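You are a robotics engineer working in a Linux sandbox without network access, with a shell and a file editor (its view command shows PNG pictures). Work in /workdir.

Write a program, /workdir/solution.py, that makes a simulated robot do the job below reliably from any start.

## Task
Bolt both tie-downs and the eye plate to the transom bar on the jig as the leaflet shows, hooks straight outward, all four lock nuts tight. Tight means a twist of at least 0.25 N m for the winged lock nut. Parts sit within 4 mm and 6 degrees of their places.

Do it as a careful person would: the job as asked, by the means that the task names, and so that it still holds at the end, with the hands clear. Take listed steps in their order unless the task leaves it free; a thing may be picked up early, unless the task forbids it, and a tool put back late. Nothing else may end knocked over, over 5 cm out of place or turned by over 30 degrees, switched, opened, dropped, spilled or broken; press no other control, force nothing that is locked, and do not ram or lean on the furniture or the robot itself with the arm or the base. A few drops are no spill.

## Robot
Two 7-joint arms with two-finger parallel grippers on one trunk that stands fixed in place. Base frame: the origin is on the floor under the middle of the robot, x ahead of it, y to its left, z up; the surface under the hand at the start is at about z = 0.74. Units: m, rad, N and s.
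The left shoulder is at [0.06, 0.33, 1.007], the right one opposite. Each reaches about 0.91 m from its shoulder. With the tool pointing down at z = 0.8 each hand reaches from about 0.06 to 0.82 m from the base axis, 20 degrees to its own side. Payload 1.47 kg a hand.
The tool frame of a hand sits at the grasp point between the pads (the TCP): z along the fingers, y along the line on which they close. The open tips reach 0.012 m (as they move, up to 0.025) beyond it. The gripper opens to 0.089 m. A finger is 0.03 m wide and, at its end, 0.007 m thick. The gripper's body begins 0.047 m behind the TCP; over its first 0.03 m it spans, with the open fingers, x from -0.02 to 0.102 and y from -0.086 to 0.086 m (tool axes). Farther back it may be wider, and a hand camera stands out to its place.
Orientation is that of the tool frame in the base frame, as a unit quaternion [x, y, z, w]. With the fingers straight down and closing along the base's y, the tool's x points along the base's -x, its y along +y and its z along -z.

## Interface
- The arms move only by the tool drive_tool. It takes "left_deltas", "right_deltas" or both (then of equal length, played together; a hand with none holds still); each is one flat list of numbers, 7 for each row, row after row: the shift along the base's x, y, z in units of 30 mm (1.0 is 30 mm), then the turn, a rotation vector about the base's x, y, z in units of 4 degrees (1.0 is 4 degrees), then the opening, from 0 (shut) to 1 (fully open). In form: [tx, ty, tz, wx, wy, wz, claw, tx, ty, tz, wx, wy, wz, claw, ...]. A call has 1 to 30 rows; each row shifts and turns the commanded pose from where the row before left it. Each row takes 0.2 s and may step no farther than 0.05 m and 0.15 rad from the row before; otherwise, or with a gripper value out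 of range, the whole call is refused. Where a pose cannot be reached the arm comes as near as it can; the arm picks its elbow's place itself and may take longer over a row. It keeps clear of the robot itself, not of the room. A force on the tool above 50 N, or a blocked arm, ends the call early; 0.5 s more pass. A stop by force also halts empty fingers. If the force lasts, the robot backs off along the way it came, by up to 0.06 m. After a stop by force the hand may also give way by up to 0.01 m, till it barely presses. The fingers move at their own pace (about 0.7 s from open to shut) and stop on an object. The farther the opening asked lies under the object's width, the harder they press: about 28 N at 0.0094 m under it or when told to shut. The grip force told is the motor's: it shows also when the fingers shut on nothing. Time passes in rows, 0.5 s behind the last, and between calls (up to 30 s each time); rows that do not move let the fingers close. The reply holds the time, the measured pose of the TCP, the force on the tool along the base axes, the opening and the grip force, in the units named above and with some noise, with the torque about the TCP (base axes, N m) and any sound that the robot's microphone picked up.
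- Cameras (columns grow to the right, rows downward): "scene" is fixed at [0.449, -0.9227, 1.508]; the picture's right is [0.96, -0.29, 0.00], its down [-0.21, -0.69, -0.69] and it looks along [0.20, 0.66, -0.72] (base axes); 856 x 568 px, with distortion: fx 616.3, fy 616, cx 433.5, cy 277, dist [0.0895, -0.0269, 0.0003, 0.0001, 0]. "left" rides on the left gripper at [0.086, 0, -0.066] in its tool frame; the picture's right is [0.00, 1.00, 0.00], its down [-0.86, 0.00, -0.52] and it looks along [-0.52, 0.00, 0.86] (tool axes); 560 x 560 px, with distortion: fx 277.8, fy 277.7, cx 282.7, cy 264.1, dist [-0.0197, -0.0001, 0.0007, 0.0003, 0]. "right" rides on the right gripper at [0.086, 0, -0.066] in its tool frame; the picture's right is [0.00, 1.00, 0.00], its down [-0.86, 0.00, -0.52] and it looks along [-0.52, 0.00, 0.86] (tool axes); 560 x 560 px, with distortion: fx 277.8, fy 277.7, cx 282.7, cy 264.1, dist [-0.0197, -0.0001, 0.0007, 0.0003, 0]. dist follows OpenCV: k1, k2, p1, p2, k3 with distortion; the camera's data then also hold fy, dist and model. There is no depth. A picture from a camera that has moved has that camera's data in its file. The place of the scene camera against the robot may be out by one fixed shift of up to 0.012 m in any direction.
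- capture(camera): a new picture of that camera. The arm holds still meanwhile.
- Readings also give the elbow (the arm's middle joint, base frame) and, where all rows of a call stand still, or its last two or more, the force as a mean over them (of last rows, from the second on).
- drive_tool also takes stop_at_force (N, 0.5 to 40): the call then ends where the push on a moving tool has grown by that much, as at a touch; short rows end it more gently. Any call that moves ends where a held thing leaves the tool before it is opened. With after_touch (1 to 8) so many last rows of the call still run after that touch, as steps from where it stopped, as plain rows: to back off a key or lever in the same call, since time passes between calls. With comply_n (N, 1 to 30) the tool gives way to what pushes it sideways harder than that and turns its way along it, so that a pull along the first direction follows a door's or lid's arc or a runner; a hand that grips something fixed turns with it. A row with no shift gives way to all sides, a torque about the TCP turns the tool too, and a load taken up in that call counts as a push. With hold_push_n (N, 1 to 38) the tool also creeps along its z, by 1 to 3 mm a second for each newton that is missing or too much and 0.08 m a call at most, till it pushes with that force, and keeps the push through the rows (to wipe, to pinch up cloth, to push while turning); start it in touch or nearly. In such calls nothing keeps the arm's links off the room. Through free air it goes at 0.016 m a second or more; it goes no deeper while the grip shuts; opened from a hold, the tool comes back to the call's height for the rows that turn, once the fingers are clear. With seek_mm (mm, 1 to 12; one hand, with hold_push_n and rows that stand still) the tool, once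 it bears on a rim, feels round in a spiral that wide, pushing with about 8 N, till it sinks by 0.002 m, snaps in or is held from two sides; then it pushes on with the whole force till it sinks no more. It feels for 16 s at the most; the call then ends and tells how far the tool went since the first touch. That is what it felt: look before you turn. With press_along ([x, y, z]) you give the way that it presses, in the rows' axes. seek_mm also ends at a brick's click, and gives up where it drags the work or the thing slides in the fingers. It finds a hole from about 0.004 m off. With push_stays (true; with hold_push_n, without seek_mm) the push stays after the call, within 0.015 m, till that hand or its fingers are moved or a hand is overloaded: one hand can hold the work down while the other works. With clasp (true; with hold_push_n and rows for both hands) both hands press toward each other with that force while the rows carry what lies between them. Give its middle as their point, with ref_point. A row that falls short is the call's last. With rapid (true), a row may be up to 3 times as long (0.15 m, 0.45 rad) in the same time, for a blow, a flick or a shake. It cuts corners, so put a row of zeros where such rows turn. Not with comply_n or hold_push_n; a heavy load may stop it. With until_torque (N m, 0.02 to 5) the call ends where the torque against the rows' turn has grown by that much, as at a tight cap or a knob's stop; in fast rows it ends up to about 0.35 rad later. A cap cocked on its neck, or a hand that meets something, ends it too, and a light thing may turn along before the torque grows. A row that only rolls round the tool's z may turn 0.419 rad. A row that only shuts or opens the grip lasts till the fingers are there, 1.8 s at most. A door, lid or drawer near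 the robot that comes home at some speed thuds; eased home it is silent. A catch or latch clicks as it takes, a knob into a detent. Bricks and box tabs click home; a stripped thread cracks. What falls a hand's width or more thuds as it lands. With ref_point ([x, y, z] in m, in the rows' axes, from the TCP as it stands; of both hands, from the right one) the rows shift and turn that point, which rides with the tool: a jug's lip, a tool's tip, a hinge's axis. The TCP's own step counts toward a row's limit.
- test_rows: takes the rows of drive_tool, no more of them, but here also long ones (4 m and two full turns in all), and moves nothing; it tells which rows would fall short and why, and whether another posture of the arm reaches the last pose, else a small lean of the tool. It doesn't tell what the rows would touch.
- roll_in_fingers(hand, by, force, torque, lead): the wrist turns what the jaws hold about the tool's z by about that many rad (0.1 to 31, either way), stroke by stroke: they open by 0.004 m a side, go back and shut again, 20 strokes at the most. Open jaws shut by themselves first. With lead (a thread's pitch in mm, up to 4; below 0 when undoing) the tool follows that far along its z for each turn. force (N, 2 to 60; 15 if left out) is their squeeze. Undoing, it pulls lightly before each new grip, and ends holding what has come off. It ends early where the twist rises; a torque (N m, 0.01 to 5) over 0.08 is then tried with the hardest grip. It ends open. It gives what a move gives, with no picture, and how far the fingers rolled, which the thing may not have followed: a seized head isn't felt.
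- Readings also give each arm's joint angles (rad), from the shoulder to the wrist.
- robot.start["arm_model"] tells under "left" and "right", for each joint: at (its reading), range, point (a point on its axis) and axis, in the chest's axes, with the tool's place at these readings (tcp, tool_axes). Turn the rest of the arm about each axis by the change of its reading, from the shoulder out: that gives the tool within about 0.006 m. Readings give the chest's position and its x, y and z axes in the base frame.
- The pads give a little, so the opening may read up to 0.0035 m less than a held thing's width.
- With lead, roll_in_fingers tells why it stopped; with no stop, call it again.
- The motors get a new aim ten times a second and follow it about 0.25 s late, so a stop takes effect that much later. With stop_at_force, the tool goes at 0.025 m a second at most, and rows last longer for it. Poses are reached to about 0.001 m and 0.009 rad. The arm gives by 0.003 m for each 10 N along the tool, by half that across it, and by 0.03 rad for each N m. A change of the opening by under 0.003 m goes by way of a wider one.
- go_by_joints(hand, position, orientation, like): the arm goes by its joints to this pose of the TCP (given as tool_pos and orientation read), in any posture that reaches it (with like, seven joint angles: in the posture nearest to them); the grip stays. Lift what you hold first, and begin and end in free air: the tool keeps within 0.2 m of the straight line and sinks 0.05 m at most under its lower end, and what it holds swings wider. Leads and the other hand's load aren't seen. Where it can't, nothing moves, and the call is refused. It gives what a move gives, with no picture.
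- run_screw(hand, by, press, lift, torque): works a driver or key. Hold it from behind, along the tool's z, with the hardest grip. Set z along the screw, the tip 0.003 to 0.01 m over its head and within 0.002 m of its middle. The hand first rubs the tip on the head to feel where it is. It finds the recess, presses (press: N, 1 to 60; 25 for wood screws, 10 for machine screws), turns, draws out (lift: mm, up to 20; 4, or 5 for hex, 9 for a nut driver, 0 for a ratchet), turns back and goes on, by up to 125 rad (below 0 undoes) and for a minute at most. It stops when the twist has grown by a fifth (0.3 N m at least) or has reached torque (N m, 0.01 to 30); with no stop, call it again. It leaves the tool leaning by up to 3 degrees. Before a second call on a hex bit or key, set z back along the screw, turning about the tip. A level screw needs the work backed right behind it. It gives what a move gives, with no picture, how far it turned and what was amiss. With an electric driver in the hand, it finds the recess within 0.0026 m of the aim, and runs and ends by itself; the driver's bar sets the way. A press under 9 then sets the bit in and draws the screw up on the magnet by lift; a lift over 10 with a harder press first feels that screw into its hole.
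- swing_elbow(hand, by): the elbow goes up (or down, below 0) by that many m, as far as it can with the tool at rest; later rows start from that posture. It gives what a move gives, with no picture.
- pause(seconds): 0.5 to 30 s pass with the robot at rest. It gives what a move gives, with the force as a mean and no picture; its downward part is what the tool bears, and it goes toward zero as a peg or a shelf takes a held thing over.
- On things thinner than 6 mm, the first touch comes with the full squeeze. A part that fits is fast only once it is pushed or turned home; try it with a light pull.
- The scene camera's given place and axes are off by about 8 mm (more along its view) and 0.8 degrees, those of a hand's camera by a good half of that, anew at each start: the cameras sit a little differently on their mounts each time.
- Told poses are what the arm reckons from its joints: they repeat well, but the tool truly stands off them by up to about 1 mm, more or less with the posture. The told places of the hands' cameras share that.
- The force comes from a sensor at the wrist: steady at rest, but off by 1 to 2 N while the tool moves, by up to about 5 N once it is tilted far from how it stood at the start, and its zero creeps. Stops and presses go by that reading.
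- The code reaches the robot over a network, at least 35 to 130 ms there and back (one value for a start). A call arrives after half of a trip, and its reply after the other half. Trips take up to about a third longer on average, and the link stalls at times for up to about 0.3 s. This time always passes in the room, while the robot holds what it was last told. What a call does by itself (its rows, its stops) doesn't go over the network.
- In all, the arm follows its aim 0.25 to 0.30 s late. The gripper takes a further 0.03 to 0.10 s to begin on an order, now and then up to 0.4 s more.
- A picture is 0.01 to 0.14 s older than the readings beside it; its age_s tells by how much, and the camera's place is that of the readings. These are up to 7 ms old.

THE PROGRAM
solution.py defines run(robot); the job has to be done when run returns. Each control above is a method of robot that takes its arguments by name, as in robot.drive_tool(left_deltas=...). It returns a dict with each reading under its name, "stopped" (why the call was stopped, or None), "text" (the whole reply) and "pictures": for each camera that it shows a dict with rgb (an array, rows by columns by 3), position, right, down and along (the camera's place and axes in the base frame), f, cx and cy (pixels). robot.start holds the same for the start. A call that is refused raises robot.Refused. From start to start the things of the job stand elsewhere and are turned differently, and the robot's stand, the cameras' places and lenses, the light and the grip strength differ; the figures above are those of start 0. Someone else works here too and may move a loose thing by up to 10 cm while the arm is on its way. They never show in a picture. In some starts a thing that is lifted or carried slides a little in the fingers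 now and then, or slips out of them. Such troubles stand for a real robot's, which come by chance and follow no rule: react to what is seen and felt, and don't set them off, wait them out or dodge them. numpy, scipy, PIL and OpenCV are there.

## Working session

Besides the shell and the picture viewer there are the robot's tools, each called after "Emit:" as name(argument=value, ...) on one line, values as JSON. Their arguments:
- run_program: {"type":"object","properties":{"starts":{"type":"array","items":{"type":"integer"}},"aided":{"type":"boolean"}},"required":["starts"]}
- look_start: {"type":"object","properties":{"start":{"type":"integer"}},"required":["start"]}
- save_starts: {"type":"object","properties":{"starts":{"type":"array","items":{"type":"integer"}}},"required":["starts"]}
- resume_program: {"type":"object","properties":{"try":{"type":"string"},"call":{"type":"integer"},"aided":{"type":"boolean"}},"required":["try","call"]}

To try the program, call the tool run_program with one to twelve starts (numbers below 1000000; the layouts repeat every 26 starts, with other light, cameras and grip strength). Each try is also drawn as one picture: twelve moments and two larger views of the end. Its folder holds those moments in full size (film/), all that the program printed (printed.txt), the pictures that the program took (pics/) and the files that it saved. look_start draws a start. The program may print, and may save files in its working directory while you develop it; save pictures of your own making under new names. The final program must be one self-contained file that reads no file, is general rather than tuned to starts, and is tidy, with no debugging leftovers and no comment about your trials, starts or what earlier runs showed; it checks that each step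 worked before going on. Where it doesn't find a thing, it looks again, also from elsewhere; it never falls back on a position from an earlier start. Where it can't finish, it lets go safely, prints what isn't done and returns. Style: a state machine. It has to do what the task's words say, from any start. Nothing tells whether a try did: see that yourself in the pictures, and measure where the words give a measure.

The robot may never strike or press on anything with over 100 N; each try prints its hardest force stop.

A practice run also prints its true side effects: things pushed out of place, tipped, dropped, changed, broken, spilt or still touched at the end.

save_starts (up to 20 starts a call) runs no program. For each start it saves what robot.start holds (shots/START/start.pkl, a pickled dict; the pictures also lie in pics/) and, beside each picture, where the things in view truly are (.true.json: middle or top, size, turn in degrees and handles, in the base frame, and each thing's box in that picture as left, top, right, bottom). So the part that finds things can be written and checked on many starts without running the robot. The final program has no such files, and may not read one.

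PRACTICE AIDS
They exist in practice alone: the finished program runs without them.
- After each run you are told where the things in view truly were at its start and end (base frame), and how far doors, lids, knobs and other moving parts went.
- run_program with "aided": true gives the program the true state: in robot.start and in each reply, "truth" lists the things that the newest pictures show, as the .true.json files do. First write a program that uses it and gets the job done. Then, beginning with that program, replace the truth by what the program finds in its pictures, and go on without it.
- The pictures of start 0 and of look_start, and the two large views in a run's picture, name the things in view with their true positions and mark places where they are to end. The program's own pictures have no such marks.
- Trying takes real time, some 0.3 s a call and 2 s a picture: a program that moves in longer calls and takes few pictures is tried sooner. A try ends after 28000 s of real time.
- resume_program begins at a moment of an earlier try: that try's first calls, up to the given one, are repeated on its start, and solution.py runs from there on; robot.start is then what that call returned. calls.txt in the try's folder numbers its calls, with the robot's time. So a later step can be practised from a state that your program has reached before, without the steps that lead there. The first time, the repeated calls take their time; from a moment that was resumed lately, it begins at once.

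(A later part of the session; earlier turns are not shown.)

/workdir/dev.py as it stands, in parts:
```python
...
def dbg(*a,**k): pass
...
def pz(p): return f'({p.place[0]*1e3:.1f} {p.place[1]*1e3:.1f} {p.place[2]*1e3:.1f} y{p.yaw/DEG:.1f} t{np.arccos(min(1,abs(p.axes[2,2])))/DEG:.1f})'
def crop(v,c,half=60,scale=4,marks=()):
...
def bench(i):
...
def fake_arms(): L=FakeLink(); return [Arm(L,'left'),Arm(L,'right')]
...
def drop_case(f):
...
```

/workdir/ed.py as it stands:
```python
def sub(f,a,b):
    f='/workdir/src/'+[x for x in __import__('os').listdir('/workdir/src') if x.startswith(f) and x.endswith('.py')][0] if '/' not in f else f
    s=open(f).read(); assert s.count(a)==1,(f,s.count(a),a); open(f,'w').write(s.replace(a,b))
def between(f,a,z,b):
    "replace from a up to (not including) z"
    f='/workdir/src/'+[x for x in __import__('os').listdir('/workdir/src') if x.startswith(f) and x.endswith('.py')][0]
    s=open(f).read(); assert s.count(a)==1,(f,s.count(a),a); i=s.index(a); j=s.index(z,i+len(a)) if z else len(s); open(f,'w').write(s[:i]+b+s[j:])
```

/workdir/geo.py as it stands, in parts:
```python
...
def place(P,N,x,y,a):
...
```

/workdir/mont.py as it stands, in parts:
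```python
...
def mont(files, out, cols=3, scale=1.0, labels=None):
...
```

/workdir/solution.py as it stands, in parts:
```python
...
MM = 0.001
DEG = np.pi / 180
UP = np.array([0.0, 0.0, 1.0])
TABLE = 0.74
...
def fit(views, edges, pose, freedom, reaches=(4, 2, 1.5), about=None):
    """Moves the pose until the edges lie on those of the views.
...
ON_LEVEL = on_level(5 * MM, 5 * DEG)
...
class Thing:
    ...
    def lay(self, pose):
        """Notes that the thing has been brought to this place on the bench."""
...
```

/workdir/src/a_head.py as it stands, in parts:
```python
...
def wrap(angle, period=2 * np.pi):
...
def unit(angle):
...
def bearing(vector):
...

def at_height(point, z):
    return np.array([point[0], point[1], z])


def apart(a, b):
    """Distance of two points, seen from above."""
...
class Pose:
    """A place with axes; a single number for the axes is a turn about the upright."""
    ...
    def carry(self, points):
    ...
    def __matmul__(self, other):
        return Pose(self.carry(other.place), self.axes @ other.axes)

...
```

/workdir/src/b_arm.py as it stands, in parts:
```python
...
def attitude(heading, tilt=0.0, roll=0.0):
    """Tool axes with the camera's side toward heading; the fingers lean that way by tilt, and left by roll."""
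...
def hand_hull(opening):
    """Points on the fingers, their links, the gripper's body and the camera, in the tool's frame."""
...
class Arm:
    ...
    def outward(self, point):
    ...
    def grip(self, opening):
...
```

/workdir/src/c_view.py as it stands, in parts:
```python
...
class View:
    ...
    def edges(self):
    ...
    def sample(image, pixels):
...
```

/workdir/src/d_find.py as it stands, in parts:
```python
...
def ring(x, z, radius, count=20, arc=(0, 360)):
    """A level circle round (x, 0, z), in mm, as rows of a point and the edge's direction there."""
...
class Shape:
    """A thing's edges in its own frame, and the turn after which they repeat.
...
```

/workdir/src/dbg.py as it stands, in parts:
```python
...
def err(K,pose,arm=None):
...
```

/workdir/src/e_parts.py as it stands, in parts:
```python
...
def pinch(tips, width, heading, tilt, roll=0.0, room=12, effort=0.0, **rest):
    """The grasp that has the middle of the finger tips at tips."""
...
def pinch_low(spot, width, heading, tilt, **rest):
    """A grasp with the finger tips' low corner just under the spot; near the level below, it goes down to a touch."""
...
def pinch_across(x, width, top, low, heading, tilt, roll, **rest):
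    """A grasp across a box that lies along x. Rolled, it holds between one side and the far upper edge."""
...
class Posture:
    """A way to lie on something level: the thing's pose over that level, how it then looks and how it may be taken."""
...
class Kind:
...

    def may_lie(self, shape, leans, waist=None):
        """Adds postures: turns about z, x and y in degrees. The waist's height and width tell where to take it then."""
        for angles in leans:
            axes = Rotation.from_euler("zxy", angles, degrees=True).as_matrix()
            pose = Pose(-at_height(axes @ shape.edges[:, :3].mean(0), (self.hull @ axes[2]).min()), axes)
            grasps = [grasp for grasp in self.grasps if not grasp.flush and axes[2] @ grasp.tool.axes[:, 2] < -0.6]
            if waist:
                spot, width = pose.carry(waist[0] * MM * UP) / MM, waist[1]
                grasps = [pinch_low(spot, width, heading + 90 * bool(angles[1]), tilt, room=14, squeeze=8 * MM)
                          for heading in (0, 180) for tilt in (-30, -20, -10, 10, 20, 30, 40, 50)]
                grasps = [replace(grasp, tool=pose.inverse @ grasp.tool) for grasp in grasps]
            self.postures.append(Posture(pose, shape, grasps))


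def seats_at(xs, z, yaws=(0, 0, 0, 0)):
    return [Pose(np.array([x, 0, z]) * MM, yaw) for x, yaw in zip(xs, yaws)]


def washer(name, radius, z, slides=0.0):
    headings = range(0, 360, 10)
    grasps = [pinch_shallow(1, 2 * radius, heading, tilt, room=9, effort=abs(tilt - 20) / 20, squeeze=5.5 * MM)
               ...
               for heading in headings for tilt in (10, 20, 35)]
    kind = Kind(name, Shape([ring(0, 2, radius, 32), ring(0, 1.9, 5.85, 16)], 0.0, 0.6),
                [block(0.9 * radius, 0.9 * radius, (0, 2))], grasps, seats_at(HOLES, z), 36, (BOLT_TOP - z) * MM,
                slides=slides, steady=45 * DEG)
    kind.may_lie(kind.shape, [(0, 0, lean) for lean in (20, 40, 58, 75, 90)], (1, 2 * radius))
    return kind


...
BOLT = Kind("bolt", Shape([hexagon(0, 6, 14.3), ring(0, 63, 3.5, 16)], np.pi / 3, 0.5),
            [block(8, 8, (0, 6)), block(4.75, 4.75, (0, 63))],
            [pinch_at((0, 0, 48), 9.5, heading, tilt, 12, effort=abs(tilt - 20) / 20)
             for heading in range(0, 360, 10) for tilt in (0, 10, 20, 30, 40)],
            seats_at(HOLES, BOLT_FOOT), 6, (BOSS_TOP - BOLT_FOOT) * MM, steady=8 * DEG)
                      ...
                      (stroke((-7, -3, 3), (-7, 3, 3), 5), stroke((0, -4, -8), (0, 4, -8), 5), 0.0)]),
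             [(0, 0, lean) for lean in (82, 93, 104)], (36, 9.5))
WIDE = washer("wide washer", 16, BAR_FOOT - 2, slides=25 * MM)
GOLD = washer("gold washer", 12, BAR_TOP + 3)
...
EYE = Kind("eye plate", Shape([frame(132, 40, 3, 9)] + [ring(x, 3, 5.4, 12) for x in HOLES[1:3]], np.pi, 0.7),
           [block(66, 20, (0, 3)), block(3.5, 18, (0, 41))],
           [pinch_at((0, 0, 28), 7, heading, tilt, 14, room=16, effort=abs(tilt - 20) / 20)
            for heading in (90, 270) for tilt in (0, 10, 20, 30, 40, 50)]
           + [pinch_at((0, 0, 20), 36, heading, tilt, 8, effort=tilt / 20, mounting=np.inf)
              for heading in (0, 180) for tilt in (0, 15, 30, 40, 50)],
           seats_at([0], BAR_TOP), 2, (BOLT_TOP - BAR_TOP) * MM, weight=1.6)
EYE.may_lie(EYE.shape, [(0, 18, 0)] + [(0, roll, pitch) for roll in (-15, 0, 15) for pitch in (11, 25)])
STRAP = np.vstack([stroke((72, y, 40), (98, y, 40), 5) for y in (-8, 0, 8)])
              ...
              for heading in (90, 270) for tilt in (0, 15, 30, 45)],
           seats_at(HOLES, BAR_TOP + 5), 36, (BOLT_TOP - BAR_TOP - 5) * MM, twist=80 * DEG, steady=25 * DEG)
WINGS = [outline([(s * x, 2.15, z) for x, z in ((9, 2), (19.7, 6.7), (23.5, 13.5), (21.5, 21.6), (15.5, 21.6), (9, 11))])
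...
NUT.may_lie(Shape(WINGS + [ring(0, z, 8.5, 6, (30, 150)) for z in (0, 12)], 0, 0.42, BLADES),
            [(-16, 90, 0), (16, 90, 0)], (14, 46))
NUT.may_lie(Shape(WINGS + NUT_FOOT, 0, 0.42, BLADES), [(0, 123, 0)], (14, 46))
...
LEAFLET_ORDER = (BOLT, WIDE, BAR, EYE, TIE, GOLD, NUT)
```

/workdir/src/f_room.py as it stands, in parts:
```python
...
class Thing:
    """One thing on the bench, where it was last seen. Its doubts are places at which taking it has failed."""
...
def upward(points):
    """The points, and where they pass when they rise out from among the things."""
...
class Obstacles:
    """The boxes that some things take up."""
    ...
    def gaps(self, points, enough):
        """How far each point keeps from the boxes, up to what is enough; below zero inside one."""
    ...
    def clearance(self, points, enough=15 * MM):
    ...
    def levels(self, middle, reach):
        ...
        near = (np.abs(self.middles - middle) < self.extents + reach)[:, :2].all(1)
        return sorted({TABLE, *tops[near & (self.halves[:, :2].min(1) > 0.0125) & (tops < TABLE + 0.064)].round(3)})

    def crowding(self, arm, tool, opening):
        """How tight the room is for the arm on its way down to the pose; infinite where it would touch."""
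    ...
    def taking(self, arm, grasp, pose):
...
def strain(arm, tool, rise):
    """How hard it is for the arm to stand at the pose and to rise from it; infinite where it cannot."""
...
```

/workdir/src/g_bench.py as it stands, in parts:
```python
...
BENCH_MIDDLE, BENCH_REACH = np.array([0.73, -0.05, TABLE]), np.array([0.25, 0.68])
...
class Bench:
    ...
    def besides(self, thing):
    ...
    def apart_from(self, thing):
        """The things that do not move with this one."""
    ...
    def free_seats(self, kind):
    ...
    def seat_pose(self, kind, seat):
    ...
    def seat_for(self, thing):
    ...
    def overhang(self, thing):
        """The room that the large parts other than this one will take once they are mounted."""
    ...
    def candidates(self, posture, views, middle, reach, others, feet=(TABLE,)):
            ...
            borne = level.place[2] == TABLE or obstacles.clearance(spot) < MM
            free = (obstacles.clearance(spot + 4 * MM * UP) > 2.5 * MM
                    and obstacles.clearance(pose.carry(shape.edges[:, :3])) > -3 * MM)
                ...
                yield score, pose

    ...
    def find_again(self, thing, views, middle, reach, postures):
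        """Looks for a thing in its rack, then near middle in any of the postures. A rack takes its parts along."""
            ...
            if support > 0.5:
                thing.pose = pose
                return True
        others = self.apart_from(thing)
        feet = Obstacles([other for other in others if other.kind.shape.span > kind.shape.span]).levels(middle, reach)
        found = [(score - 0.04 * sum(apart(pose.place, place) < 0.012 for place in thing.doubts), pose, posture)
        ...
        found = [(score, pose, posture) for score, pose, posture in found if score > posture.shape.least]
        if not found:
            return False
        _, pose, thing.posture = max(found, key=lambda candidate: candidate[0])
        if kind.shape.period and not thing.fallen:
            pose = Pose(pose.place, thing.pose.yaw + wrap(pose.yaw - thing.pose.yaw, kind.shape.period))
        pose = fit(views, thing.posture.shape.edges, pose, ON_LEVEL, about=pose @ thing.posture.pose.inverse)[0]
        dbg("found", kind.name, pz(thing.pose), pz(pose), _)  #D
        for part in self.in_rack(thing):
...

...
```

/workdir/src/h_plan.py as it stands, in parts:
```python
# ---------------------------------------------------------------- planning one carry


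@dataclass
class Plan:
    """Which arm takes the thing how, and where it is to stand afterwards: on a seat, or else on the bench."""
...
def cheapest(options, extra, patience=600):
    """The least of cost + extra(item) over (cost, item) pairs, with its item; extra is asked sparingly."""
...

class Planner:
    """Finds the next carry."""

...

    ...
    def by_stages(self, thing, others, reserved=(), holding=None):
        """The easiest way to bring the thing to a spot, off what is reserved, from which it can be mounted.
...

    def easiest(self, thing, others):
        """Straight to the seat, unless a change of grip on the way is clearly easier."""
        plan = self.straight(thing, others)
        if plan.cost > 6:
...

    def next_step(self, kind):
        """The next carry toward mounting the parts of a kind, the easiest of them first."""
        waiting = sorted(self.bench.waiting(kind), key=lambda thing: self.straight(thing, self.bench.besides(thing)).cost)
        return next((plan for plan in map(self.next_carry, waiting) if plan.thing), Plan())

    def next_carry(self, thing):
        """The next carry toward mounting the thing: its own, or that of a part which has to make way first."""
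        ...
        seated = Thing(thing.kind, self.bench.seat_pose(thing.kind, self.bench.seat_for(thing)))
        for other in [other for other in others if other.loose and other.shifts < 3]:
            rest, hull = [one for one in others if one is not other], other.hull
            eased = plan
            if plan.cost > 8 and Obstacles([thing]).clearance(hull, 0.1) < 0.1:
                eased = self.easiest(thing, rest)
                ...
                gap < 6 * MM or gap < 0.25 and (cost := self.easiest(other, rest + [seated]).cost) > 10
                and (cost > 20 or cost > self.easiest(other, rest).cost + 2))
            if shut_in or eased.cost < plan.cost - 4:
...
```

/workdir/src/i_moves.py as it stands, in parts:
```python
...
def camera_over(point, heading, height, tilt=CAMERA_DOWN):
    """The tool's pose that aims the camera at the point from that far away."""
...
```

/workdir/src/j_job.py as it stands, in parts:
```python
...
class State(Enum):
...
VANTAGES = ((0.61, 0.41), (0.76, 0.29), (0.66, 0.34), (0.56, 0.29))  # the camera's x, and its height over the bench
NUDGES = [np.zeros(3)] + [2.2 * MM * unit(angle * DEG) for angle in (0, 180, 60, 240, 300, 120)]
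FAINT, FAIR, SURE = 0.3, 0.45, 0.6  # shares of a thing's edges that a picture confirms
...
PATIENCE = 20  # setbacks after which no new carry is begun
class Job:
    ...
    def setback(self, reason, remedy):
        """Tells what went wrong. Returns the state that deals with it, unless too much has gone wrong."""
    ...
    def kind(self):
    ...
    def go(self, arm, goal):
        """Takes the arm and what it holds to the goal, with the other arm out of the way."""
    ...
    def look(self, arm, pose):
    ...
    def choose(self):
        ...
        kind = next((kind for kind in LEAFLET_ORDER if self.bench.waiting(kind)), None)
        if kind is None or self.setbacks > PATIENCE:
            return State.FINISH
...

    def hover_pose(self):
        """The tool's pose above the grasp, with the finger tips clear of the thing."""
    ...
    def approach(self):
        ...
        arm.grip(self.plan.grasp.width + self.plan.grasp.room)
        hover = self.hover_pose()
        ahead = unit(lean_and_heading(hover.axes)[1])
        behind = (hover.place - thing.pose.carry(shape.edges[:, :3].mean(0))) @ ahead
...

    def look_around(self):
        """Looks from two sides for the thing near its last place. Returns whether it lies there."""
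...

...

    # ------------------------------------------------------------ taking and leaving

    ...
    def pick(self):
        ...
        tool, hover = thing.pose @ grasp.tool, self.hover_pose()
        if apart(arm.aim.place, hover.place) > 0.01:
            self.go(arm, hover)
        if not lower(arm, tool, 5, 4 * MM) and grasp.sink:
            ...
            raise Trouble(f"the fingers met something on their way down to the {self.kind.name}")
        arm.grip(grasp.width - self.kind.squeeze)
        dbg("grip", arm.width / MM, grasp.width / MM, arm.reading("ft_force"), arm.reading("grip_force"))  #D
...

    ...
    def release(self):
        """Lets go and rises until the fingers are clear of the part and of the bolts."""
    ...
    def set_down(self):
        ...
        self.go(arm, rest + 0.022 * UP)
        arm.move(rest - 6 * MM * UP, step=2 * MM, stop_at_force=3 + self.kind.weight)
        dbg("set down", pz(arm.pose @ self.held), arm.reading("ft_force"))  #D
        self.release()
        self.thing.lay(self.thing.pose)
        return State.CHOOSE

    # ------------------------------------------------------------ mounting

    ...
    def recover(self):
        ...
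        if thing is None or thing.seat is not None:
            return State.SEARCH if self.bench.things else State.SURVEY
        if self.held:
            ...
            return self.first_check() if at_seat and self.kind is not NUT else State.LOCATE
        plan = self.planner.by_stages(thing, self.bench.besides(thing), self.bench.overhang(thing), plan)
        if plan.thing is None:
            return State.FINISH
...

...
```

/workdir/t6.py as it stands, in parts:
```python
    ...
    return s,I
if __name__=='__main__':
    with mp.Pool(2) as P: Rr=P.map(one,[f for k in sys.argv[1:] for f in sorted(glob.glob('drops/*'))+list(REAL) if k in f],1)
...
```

View /workdir/view/a.png

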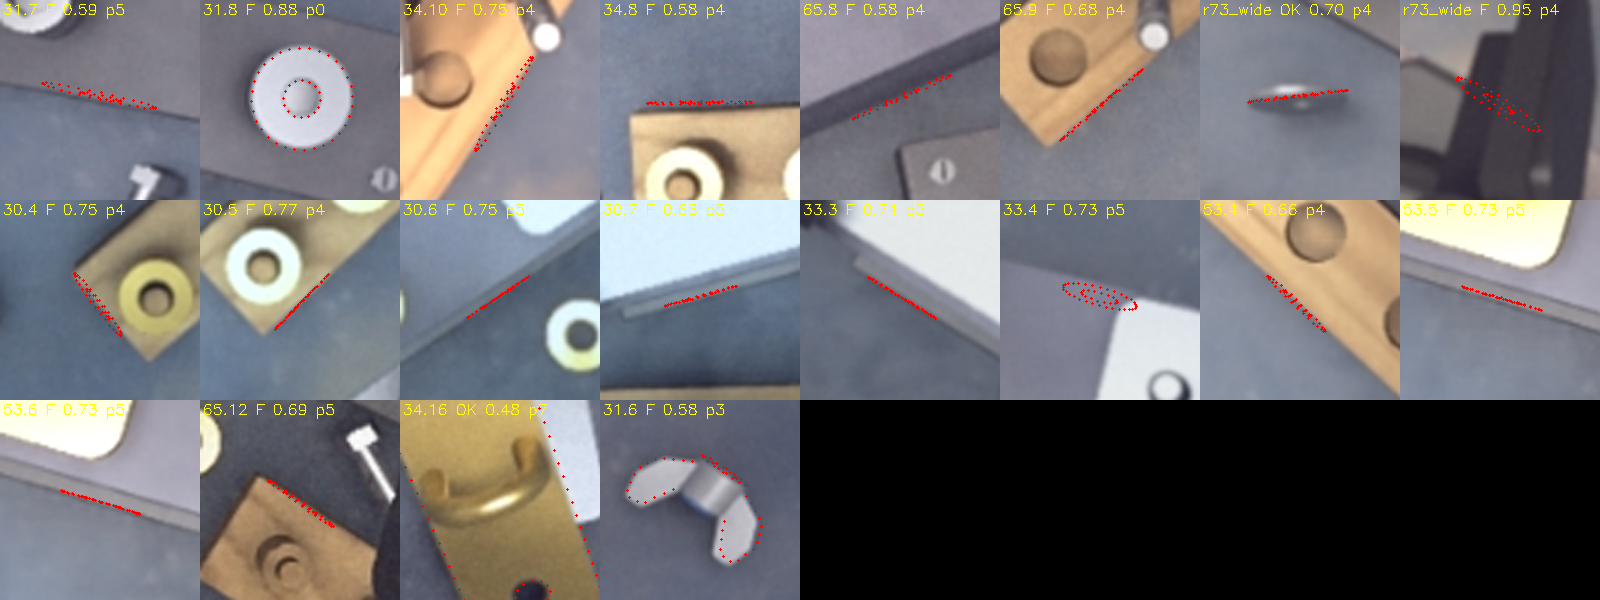

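```bash
cd /workdir; export OMP_NUM_THREADS=1; cat > e1.py <<'E'
from ed import *
sub('e_','(20, 40, 58, 75, 90)','(20, 38, 56)')
sub('e_','ring(0, 1.9, 5.85, 16)], 0.0, 0.6)','ring(0, 1.9, 5.85, 16)], 0.0, 0.7)')
sub('e_','EYE.may_lie(EYE.shape,','EYE.may_lie(Shape([EYE.shape.edges], 0, 0.55),')
sub('g_','obstacles.clearance(spot + 4 * MM * UP) > 2.5 * MM','obstacles.clearance(spot + max(4 * MM, posture.pose.place[2]) * UP) > 2.5 * MM')
between('g_','''        if kind.shape.period and not thing.fallen:''','''        dbg("found"''','''        if not thing.fallen:
            turned = wrap(pose.yaw - thing.pose.yaw, kind.shape.period) if kind.shape.period else 0.0
            pose = fit(views, kind.shape.edges, Pose(pose.place, thing.pose.yaw + turned), ON_LEVEL)[0]
''')
sub('g_','''                thing.pose = pose
                return True''','''                thing.pose, thing.posture = pose, kind.upright
                return True''')
# ---- planner
sub('h_','''    def easiest(self, thing, others):
        """Straight to the seat, unless a change of grip on the way is clearly easier."""
''','''    def righting(self, thing, others):
        """The easiest way to stand a fallen part on an open spot; failing that, to lay it there for a better grip."""
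        now, later = Obstacles(others), Obstacles(others + self.bench.overhang(thing))
        spots, hull, options = self.bench.spots, thing.kind.hull, []
        cramped = 60 * (0.07 - later.gaps(spots, 0.07)) + 3 * np.hypot(*(spots - thing.pose.place).T[:2])
        for arm, grasp in product(self.arms, thing.grasps):
            tool = thing.pose @ grasp.tool
            if (cost := grasp.effort + strain(arm, tool, 0.025) + now.taking(arm, grasp, thing.pose)) == np.inf:
                continue
            for tilt in np.arange(-35, 71, 5) * DEG:
                axes = attitude(0, tilt) @ grasp.tool.axes.T
                lean, before = np.arccos(np.clip([axes[2, 2], thing.pose.axes[2, 2]], -1, 1))
                rest = Pose(-at_height(axes @ hull.mean(0), (hull @ axes[2]).min()), axes)
                if lean < thing.kind.steady:
                    worth = 3 * lean / thing.kind.steady
                else:
                    worth = 20 + abs(lean - min(before, 90 * DEG)) / (5 * DEG) + (before > 100 * DEG and abs(tilt - 0.5))
                if worth > 24 or arm.hull(rest @ grasp.tool + tool.place * [1, 1, 0])[:, 2].min() < -2 * MM:
                    continue
                for heading in arm.outward(thing.pose.place) + np.array([0, -45, 45, -90, 90]) * DEG:
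                    rests = Pose(spots + 3 * MM * UP, heading) @ rest
                    costs = cramped + strain(arm, rests @ grasp.tool, 0.025)
                    options += [(cost + worth + costs[k], (arm, grasp, Pose(rests.place[k], rests.axes)))
                                for k in np.argsort(costs)[:24:4]]
        cost, option = cheapest(options, lambda option: now.crowding(
            option[0], option[2] @ option[1].tool, option[1].width + 6 * MM))
        return Plan(cost, thing, *option) if option else Plan()

    def easiest(self, thing, others):
        """Straight to the seat, unless a change of grip on the way is clearly easier."""
''')
sub('h_','''        waiting = sorted(self.bench.waiting(kind), key=''','''        if fallen := next((thing for thing in self.bench.things if thing.fallen), None):
            return self.righting(fallen, self.bench.besides(fallen))
        waiting = sorted(self.bench.waiting(kind), key=''')
sub('h_','''        """The next carry toward mounting the parts of a kind, the easiest of them first."""''','''        """The next carry toward mounting the parts of a kind: a fallen part first, then the easiest."""''')
sub('h_','''for other in others if other.loose and other.shifts < 3]:''','''for other in others if other.kind.grasps and other.seat is None and other.shifts < 3]:''')
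sub('h_','''            if plan.cost > 8 and Obstacles''','''            if other.loose and plan.cost > 8 and Obstacles''')
sub('h_','''                and (cost > 20 or cost > self.easiest(other, rest).cost + 2))''','''                and (cost > 20 or other.loose and cost > self.easiest(other, rest).cost + 2))''')
sub('a_','''        return Pose(self.carry(other.place), self.axes @ other.axes)''','''        return Pose(self.carry(other.place), self.axes @ other.axes)''')
# ---- job
between('j_','''    def look_around(self):''','''    # ------------------------------------------------------------ taking''','''    def look_around(self, offset=(0, 0, 0), looks=LOOKS[0]):
        """Looks from four sides at the bench near the thing's last place. Returns whether it lies there."""
        middle = at_height(self.thing.pose.carry(self.kind.shape.edges[:, :3].mean(0)) + offset, TABLE)
        arm = min(self.arms, key=lambda arm: apart(arm.shoulder, middle) - 0.1 * (arm is self.arm))
        views = [self.look(arm, camera_over(middle, arm.outward(middle) + swing * DEG, 0.25, tilt * DEG))
                 for swing, tilt in looks]
        return self.bench.find_again(self.thing, views, middle, 0.14, self.kind.postures)

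    def locate(self):
        """Finds the thing anew, ever farther from its last place. If it has not moved, it will be taken another way."""
        thing, before = self.thing, self.thing.pose
        offsets = [offset for offset in SEARCH_OFFSETS if (np.abs(before.place + offset - BENCH_MIDDLE)[:2] < BENCH_REACH).all()]
        if not (any(self.look_around(looks=looks) for looks in LOOKS) or any(map(self.look_around, offsets))):
            return self.setback(f"the {self.kind.name} is not to be found", State.FINISH)
        dbg("located", self.kind.name, pz(before), pz(thing.pose), self.kind.postures.index(thing.posture), err(self.kind, thing.pose), show=True)  #D
        moved = apart(thing.pose.place, before.place) > 4 * MM or np.abs(thing.pose.axes - before.axes).max() > 0.1
        thing.shunned = () if moved else (*thing.shunned, self.plan.grasp)
        thing.doubts += () if moved else (thing.pose.place,)
        for seat in self.bench.free_seats(self.kind) if self.kind in (WIDE, GOLD) else ():
            if np.linalg.norm(thing.pose.place - self.bench.seat_pose(self.kind, seat).place) < 4 * MM:
                thing.seat = seat
        return State.CHOOSE

''')
sub('j_','''NUDGES = ''','''LOOKS = (((0, 31), (60, 10), (-60, 10), (0, 50)), ((100, 0), (-100, 0), (-40, 60), (40, 60)))  # swings and tilts
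SEARCH_OFFSETS = [0.19 * unit(angle * DEG) for angle in (90, 270, 150, 210, 30, 330)] + [(0, y, 0) for y in (0.4, -0.4)]
NUDGES = ''')
sub('j_','''        hover = self.hover_pose()
        ahead =''','''        if thing.fallen:
            return State.PICK
        hover = self.hover_pose()
        ahead =''')
sub('j_','''        if apart(arm.aim.place, hover.place) > 0.01:
            self.go(arm, hover)''','''        if thing.fallen or apart(arm.aim.place, hover.place) > 0.01:
            self.go(arm, hover)''')
sub('j_','grasp.width - self.kind.squeeze','grasp.width - grasp.squeeze')
sub('j_','''        self.release()
        self.thing.lay(self.thing.pose)
        return State.CHOOSE
''','''        self.release()
        after = State.LOCATE if self.thing.fallen else State.CHOOSE
        self.thing.lay(self.thing.pose)
        return after
''')
sub('j_','''        if kind is None or self.setbacks > PATIENCE:''','''        if kind is None or self.setbacks > PATIENCE or any(thing.shifts > PATIENCE / 2 for thing in self.bench.things):''')
sub('j_','''            return State.SEARCH if self.bench.things else State.SURVEY''','''            return State.SEARCH if self.bench.things else State.SURVEY''')
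sub('j_','''        plan = self.planner.by_stages(thing, self.bench.besides(thing), self.bench.overhang(thing), plan)
''','''        if thing.fallen:
            return State.SET_DOWN
        plan = self.planner.by_stages(thing, self.bench.besides(thing), self.bench.overhang(thing), plan)
''')
E
python3 e1.py; grep -n "^def pinch\|aside" src/e_parts.py | head; python3 - <<'E'
from dev import *
for i in (0,3,9,21): 
    B=bench(i); S=B.spots; print(len(S),S.min(0),S.max(0), min(t.hull[:,0].min() for t in B.things))
E
```

```text
39:def pinch(tips, width, heading, tilt, roll=0.0, room=12, effort=0.0, **rest):
46:def pinch_at(spot, width, heading, tilt, depth, aside=0.0, **rest):
47:    """The grasp that has the spot depth behind the tips, and aside from the pads' middle toward their low side."""
49:    return pinch(np.array(spot) + depth * axes[:, 2] + aside * axes[:, 0], width, heading, tilt, **rest)
52:def pinch_shallow(z, width, heading, tilt, **rest):
57:def pinch_low(spot, width, heading, tilt, **rest):
66:def pinch_across(x, width, top, low, heading, tilt, roll, **rest):
1695 [ 0.5419 -0.6266  0.74  ] [0.8939 0.3934 0.74  ] 0.5178527666453423
1509 [ 0.571  -0.6014  0.74  ] [0.867  0.3786 0.74  ] 0.5470150642024513
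1733 [ 0.5264 -0.5271  0.74  ] [0.8784 0.4129 0.74  ] 0.5024124691178447
1488 [ 0.581 -0.546  0.74 ] [0.869 0.474 0.74 ] 0.5569810497587476
```

```bash
cd /workdir; export OMP_NUM_THREADS=1; cat > e1.py <<'E'
from ed import *
between('h_','''            for tilt in np.arange(-35, 71, 5) * DEG:''','''        cost, option = cheapest(options, lambda option: now.crowding(''','''            for awkward, rest in rests_in(thing, grasp):
                for heading in arm.outward(thing.pose.place) + np.array([0, -45, 45, -90, 90]) * DEG:
                    rests = Pose(spots + 3 * MM * UP, heading) @ rest
                    costs = cost + awkward + cramped + strain(arm, rests @ grasp.tool, 0.025)
                    if awkward >= SECOND_GO:
                        again = attitude(heading, (-25 if rest.axes[0, 2] > 0 else 50) * DEG)
                        costs += strain(arm, Pose(spots - 0.02 * again[:, 2], again), 0.025)
                    options += [(costs[k], (arm, grasp, Pose(rests.place[k], rests.axes)))
                                for k in np.argsort(costs)[:24:4]]
''')
sub('h_','spots, hull, options = self.bench.spots, thing.kind.hull, []','spots, options = self.bench.spots, []')
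sub('h_','''class Planner:''','''def rests_in(thing, grasp):
    """How a fallen part in this grasp can be put down by tilting the hand: upright, or else on its side.

    Yields a cost and the part's pose over the bench, with the hand heading along x.
    """
    hull, side = thing.kind.hull, min(np.arccos(thing.pose.axes[2, 2]), 90 * DEG)
    for tilt in np.arange(-35, 71, 5) * DEG:
        axes = attitude(0, tilt) @ grasp.tool.axes.T
        lean, rest = np.arccos(min(1, axes[2, 2])), Pose(-at_height(axes @ hull.mean(0), (hull @ axes[2]).min()), axes)
        if (rest @ grasp.tool).carry(hand_hull(round(grasp.width, 3)))[:, 2].min() < -2 * MM:
            continue
        if lean < thing.kind.steady:
            yield 3 * lean / thing.kind.steady, rest
        elif abs(lean - side) < 8 * DEG:
            yield SECOND_GO, rest


class Planner:''')
sub('h_','''planning one carry

''','''planning one carry

SECOND_GO = 15.0

''')
sub('g_','''        others = self.apart_from(thing)
''','''        others = [other for other in self.apart_from(thing) if not (other.kind is BOLT and kind in (WIDE, GOLD))]
''')
between('j_','''        moved = apart(thing.pose.place, before.place) > 4 * MM or''','''            if np.linalg.norm(thing.pose.place''','''        if apart(thing.pose.place, before.place) > 4 * MM or np.abs(thing.pose.axes - before.axes).max() > 0.1:
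            thing.shunned = ()
        elif self.plan.grasp in thing.posture.grasps:
            thing.shunned, thing.doubts = (*thing.shunned, self.plan.grasp), (*thing.doubts, before.place)
        for seat in self.bench.free_seats(self.kind):
''')
sub('j_','rest - 6 * MM * UP, step=2 * MM','rest - 9 * MM * UP, step=2 * MM')
E
python3 e1.py
cat > t7.py <<'E'
from dev import *
import multiprocessing as mp, random
def one(a):
    i,K,n=a; random.seed(i*100+n); B=bench(i); B.spots; P=Planner(fake_arms(),B)
    for k in LEAFLET_ORDER[:LEAFLET_ORDER.index(K)]:
        for t in B.waiting(k): t.seat=B.seat_for(t); t.pose=B.seat_pose(k,t.seat)
    t=B.waiting(K)[0]; src=t.pose.place; dst=B.seat_pose(K,0).place; O=Obstacles(B.besides(t)); t.rack=None; t.posture=K.postures[n]
    while True:
        u=random.random(); p=src*u+dst*(1-u)+np.array([random.gauss(0,.04),random.gauss(0,.04),0]); t.pose=Pose(at_height(p,TABLE),random.uniform(0,7))@t.posture.pose
        if O.clearance(t.hull)>0 and p[0]>.5: break
    s=f'{K.name[:4]}{n} L{i} r{min(apart(t.pose.place,a.shoulder) for a in P.arms):.2f} g{O.clearance(t.hull,.09)/MM:.0f}'; t0=time.time()
    for step in range(4):
        p=P.next_step(K)
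        if p.thing is None: s+=' --'; break
        tl=lambda pose:np.arctan2((pose@p.grasp.tool).axes[2,0],-(pose@p.grasp.tool).axes[2,2])/DEG
        lean=np.arccos(min(1,p.goal.axes[2,2])); s+=f' [{tl(t.pose):.0f}>{tl(p.goal):.0f} l{lean/DEG:.0f} c{p.cost:.0f} d{apart(p.goal.place,t.pose.place)*100:.0f}]'
        if lean<K.steady: t.lay(p.goal); q=P.next_carry(t); s+=f' c{q.cost:.0f}'; break
        t.posture=K.postures[2]; up=p.goal.axes[:,2]; t.pose=Pose(at_height(p.goal.place,TABLE),bearing(up)-bearing(t.posture.pose.axes[:,2]))@t.posture.pose
    return s
if __name__=='__main__':
    A=[(i,globals()[k],n) for k in sys.argv[2:] for n in range(1,len(globals()[k].postures)) for i in random.Random(n).sample(range(26),int(sys.argv[1]))]
    with mp.Pool(2) as P: print('\n'.join(P.map(lambda_:=None or one,[(i,k,n) for i,k,n in A],1)) if 0 else '',end='')
    for a in A: print(one(a),flush=True)
E
time python3 t7.py 5 BOLT NUT
```

```text
bolt1 L4 r0.52 g33 [20>15 l87 c16 d34] [-30>65 l2 c1 d3] c0
bolt1 L18 r0.60 g0 [-10>-15 l77 c18 d10] [-30>65 l2 c3 d5] c0
bolt1 L25 r0.59 g7 [50>-30 l2 c2 d9] c0
bolt1 L24 r0.72 g17 --
bolt1 L2 r0.62 g15 [-10>70 l2 c3 d24] c0
bolt2 L1 r0.62 g4 [-30>65 l2 c4 d23] c0
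bolt2 L2 r0.62 g11 [-30>65 l2 c2 d21] c0
bolt2 L11 r0.62 g4 [-30>65 l2 c5 d31] c0
bolt2 L5 r0.59 g3 [-30>65 l2 c5 d31] c0
bolt2 L23 r0.56 g15 [-20>70 l3 c3 d5] c0
bolt3 L7 r0.72 g13 [-30>70 l4 c15 d29] c0
bolt3 L18 r0.63 g17 [-30>70 l4 c3 d8] c0
bolt3 L17 r0.68 g4 --
bolt3 L4 r0.58 g1 --
bolt3 L11 r0.55 g28 [10>20 l94 c16 d3] [-30>65 l2 c2 d5] c0
wing1 L4 r0.66 g1 --
wing1 L18 r0.60 g0 --
wing1 L25 r0.60 g54 [-20>-15 l95 c15 d2] [50>-30 l10 c1 d8] c1
wing1 L24 r0.72 g14 --
wing1 L2 r0.54 g46 [50>-30 l10 c2 d3] c2
wing2 L1 r0.58 g29 --
wing2 L2 r0.51 g46 [-30>35 l25 c3 d3] c1
wing2 L11 r0.54 g16 [50>-30 l10 c2 d10] c2
wing2 L5 r0.66 g26 --
wing2 L23 r0.65 g90 [50>-30 l10 c2 d9] c2
wing3 L7 r0.71 g13 --
wing3 L18 r0.69 g3 [10>40 l93 c18 d16] [20>20 l90 c15 d1] [20>20 l90 c15 d1] [20>20 l90 c15 d1]
wing3 L17 r0.61 g57 --
wing3 L4 r0.67 g37 --
wing3 L11 r0.53 g89 [20>50 l93 c16 d5] [20>15 l95 c15 d1] [20>15 l95 c15 d1] [20>15 l95 c15 d1]
wing4 L7 r0.50 g33 --
wing4 L9 r0.69 g64 --
wing4 L3 r0.70 g90 --
wing4 L23 r0.60 g8 --
wing4 L12 r0.56 g12 --/workdir/src/h_plan.py:47: RuntimeWarning: invalid value encountered in arccos
  lean, rest = np.arccos(min(1, axes[2, 2])), Pose(-at_height(axes @ hull.mean(0), (hull @ axes[2]).min()), axes)

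real	0m6.475s
user	0m6.274s
sys	0m0.150s
```

```bash
cd /workdir; export OMP_NUM_THREADS=1; cat > e1.py <<'E'
from ed import *
between('h_','def rests_in(','class Planner:','''def rests_in(thing, grasp):
    """How a fallen part in this grasp can be put down by tilting the hand: upright, or else nearer to its side.

    Yields a cost and the part's pose over the bench, with the hand heading along x.
    """
    hull, before = thing.kind.hull, lean_of(thing.pose.axes)
    for tilt in np.arange(-35, 71, 5) * DEG:
        axes = attitude(0, tilt) @ grasp.tool.axes.T
        lean, rest = lean_of(axes), Pose(-at_height(axes @ hull.mean(0), (hull @ axes[2]).min()), axes)
        fall = max(0.0, 1.5 * MM - (rest @ grasp.tool).carry(hand_hull(round(grasp.width, 3)))[:, 2].min())
        if fall < 7 * MM and lean < thing.kind.steady:
            yield fall / (2 * MM) + 4 * (lean / thing.kind.steady) ** 2, rest + fall * UP
        elif fall < 7 * MM and 78 * DEG < lean < before + 8 * DEG:
            yield fall / (2 * MM) + SECOND_GO + abs(lean - 90 * DEG) / (6 * DEG), rest + fall * UP


''')
sub('h_','Pose(spots + 3 * MM * UP, heading)','Pose(spots, heading)')
sub('a_','''def at_height(''','''def lean_of(axes):
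    return np.arccos(np.clip(axes[2, 2], -1, 1))


def at_height(''')
sub('e_','steady=25 * DEG','steady=33 * DEG')
sub('e_','''tilt, room=14, squeeze=8 * MM)
                          for heading in (0, 180) for tilt in (-30, -20, -10, 10, 20, 30, 40, 50)]''','''tilt, room=room, effort=8 / room,
                                    squeeze=8 * MM)
                          for heading, tilt, room in product((0, 180), (-30, -20, -10, 10, 20, 30, 40, 50), (14, 6))]''')
E
python3 e1.py; time python3 t7.py 5 NUT
cat > t8.py <<'E'
from dev import *
import multiprocessing as mp
def one(f):
    o,kind,B,V=drop_case(f); views=[V[i] for i in(0,1,3,4)]; i=int(o['name'][:2])%26
    if o['tilt']<10 and o['centre'][2]>TABLE+.016 and kind is not EYE: return
    B.__dict__['spots']=bench(i).spots
    for t in B.things:
        if t.kind in (BOLT,WIDE,GOLD) and t.seat is None: t.rack=B.jig
    t=Thing(kind,Pose(o['centre'])); B.things.append(t)
    if len(B.free_seats(kind))<len(B.waiting(kind)): return 'seats?'
    if not B.find_again(t,views,o['centre'],.035,kind.postures): return o['name']+' not found'
    P=Planner(fake_arms(),B); s=f'{o["name"]} {kind.name[:4]}{kind.postures.index(t.posture)} r{min(apart(t.pose.place,a.shoulder) for a in P.arms):.2f} g{Obstacles(B.besides(t)).clearance(t.hull,.09)/MM:.0f}'
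    p=P.righting(t,B.besides(t)) if t.fallen else P.easiest(t,B.besides(t))
    if p.thing is None: return s+' -----'
    tl=lambda pose:np.arctan2((pose@p.grasp.tool).axes[2,0],-(pose@p.grasp.tool).axes[2,2])/DEG
    return s+f' [{tl(t.pose):.0f}>{tl(p.goal):.0f} l{lean_of(p.goal.axes)/DEG:.0f} c{p.cost:.0f}]'
if __name__=='__main__':
    with mp.Pool(2) as P: print(' | '.join(s for s in P.map(one,[f for k in sys.argv[1:] for f in sorted(glob.glob('drops/*')) if k in f],1) if s))
E
time python3 t8.py bolt wing wide gold eye
```

```text
wing1 L4 r0.66 g1 --
wing1 L18 r0.60 g0 --
wing1 L25 r0.60 g54 [10>70 l30 c6 d3] c2
wing1 L24 r0.72 g14 --
wing1 L2 r0.54 g46 [50>-25 l15 c2 d3] c2
wing2 L1 r0.58 g29 --
wing2 L2 r0.51 g46 [10>70 l30 c4 d3] c1
wing2 L11 r0.54 g16 [50>-25 l15 c3 d10] c2
wing2 L5 r0.66 g26 --
wing2 L23 r0.65 g90 [50>-25 l15 c2 d7] c2
wing3 L7 r0.71 g13 --
wing3 L18 r0.69 g3 [10>45 l88 c19 d16] [20>20 l90 c16 d1] [20>20 l90 c16 d1] [20>20 l90 c16 d1]
wing3 L17 r0.61 g57 [40>65 l98 c18 d6] [10>70 l30 c4 d1] c2
wing3 L4 r0.67 g37 --
wing3 L11 r0.53 g89 [20>55 l88 c17 d5] [10>70 l30 c4 d4] c4
wing4 L7 r0.50 g33 [50>-5 l125 c23 d11] [50>-25 l15 c2 d1] c1
wing4 L9 r0.69 g64 [50>-0 l130 c23 d1] [10>10 l90 c16 d1] [30>-30 l30 c8 d14] c2
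wing4 L3 r0.70 g90 [50>-0 l130 c22 d2] [50>-25 l15 c2 d2] c2
wing4 L23 r0.60 g8 --
wing4 L12 r0.56 g12 [50>-5 l125 c23 d16] [50>-25 l15 c1 d0] c1
31.0 bolt3 r0.69 g1 [-30>70 l4 c9] | 31.1 bolt2 r0.62 g-2 [10>5 l88 c17] | 31.3 bolt2 r0.59 g5 [50>-35 l8 c6] | 34.0 bolt2 r0.57 g22 [-30>65 l2 c3] | 34.2 bolt3 r0.59 g0 ----- | 34.3 bolt2 r0.66 g4 ----- | 65.1 bolt2 r0.67 g-1 ----- | 65.3 bolt2 r0.66 g-0 ----- | 30.0 wing3 r0.55 g36 [50>65 l108 c22] | 30.1 wing0 r0.54 g4 [20>20 l0 c5] | 30.2 wing0 r0.62 g-1 [45>45 l0 c7] | 30.3 wing0 r0.58 g18 [45>45 l0 c4] | 31.4 wing0 r0.57 g14 [0>0 l0 c1] | 31.5 wing1 r0.51 g-0 [50>-25 l15 c3] | 31.6 wing0 r0.60 g17 [0>0 l0 c0] | 33.0 wing1 r0.54 g-2 ----- | 33.1 wing0 r0.56 g74 [0>0 l0 c1] | 33.2 wing0 r0.52 g29 [0>0 l0 c1] | 34.4 wing0 r0.54 g34 [0>0 l0 c0] | 34.5 wing1 r0.56 g2 ----- | 34.6 wing0 r0.53 g28 [0>0 l0 c0] | 34.7 wing4 r0.62 g18 [50>-5 l125 c23] | 53.0 wing0 r0.61 g38 ----- | 53.1 not found | 53.2 wing0 r0.60 g25 [0>0 l0 c1] | 53.3 wing0 r0.75 g82 [20>20 l0 c3] | 65.4 wing0 r0.63 g58 [10>10 l0 c1] | 65.5 wing1 r0.61 g5 ----- | 65.6 wing1 r0.56 g6 [50>-25 l15 c5] | 65.7 wing3 r0.51 g28 [30>-5 l88 c17] | 31.7 wide1 r0.61 g2 [50>15 l15 c4] | 31.8 wide1 r0.63 g-0 ----- | 34.10 wide0 r0.64 g11 [20>20 l0 c1] | 34.8 wide1 r0.60 g-0 ----- | 65.8 wide0 r0.66 g8 [20>20 l0 c1] | 65.9 wide0 r0.65 g12 [35>35 l0 c2] | 30.4 gold0 r0.59 g17 [20>20 l0 c3] | 30.5 gold0 r0.59 g9 [20>20 l0 c3] | 30.6 gold0 r0.59 g9 [20>20 l0 c3] | 30.7 gold0 r0.59 g-0 ----- | 33.3 gold0 r0.61 g34 [20>20 l0 c3] | 33.4 gold0 r0.58 g15 [35>35 l0 c5] | 53.4 gold0 r0.64 g13 [20>20 l0 c4] | 53.5 gold0 r0.57 g26 [20>20 l0 c3] | 53.6 gold0 r0.55 g5 [20>20 l0 c3] | 65.12 gold0 r0.65 g17 [20>20 l0 c0] | 34.16 eye 7 r0.65 g11 [26>0 l0 c0]
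real	0m9.265s
user	0m9.081s
sys	0m0.132s

real	0m16.408s
user	0m29.708s
sys	0m0.366s
```

```bash
cd /workdir; export OMP_NUM_THREADS=1; cat > e1.py <<'E'
from ed import *
between('e_','def pinch_low(','def pinch_across(','''def pinch_low(spot, width, heading, tilt, depth=7.0, **rest):
    """A grasp with the finger tips' low corner that deep under the spot, or else down to a touch on the level below."""
    axes, low = attitude(heading * DEG, tilt * DEG), max(1.2, spot[2] - depth)
    behind = max(0.3 / np.tan(abs(tilt) * DEG), (spot[2] - low) * np.tan((45 - abs(tilt)) * DEG))
    tips = at_height(spot, low) + np.sign(tilt) * (15 * axes[:, 0] - behind * unit(heading * DEG))
    return pinch(tips, width, heading, tilt, sink=3.5 * MM * (low < 2), **rest)


''')
between('e_','''    def may_lie(''','''def seats_at''','''    def may_lie(self, shape, leans, width=0.0, waists=()):
        """Adds postures, given as turns about z, x and y in degrees.

        A part with waists is then taken across its width: at such a height on its axis, by tips that go so deep.
        """
        for angles in leans:
            axes = Rotation.from_euler("zxy", angles, degrees=True).as_matrix()
            pose = Pose(-at_height(axes @ shape.edges[:, :3].mean(0), (self.hull @ axes[2]).min()), axes)
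            grasps = [pinch_low(pose.carry(z * MM * UP) / MM, width, heading + 90 * bool(angles[1]), tilt, depth,
                                room=room, effort=rank + 8 / room, squeeze=8 * MM)
                      for rank, (z, depth) in enumerate(waists)
                      for heading, tilt, room in product((0, 180), (-30, -20, -10, 10, 20, 30, 40, 50), (14, 6))]
            grasps = [replace(grasp, tool=pose.inverse @ grasp.tool) for grasp in grasps]
            usual = [grasp for grasp in self.grasps if not grasp.flush and axes[2] @ grasp.tool.axes[:, 2] < -0.6]
            self.postures.append(Posture(pose, shape, grasps or usual))


''')
sub('e_','(1, 2 * radius))','2 * radius, [(1, 7), (1, 3.5), (1, 2)])')
sub('e_','(36, 9.5))','9.5, [(36, 7), (50, 7), (36, 3), (54, 3), (22, 3)])')
s=open('/workdir/src/e_parts.py').read().replace('(14, 46))','46, [(14, 9)])'); open('/workdir/src/e_parts.py','w').write(s)
sub('f_','.round(3)})','.round(4)})')
E
python3 e1.py; python3 - <<'E'
s=open('t8.py').read()
s=s.replace("    if p.thing is None: return s+' -----'","""    if p.thing is None:
        O=Obstacles(B.besides(t)); L=[(O.clearance(upward(a.hull(t.pose@g.tool,g.width+g.room)))/MM,len(list(rests_in(t,g)))) for a in P.arms for g in t.grasps if strain(a,t.pose@g.tool,.025)<np.inf]
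        im=crop(V[0],o['centre'],50,2,[t.pose.carry(t.posture.shape.edges[:,:3])]); cv2.putText(im,o['name'],(2,14),0,.5,(0,255,255),1); cv2.imwrite(f'view/f_{o["name"]}.png',im)
        return s+f' ----- {len(L)} {[(round(a,1),b) for a,b in np.array(sorted(L)[-2:]).tolist()]}'""").replace("if s))","if s and '---' in s))\n    mont([cv2.imread(f) for f in sorted(glob.glob('view/f_*'))],'view/a.png',6); os.system('rm view/f_*')")
open('t8.py','w').write(s)
E
time python3 t8.py bolt wing wide gold eye
```

```text
33.0 wing1 r0.54 g-2 ----- 30 [(-2.2, 4.0), (-2.1, 4.0)] | 34.5 wing1 r0.56 g2 ----- 30 [(-2.2, 4.0), (-2.2, 5.0)] | 53.0 wing0 r0.61 g38 ----- 26 [(-3.2, 12.0), (-3.0, 13.0)] | 65.5 wing1 r0.61 g5 ----- 14 [(-2.3, 4.0), (-2.3, 6.0)] | 34.8 wide1 r0.60 g-0 ----- 96 [(0.9, 17.0), (0.9, 17.0)]
real	0m25.741s
user	0m46.980s
sys	0m0.453s
```

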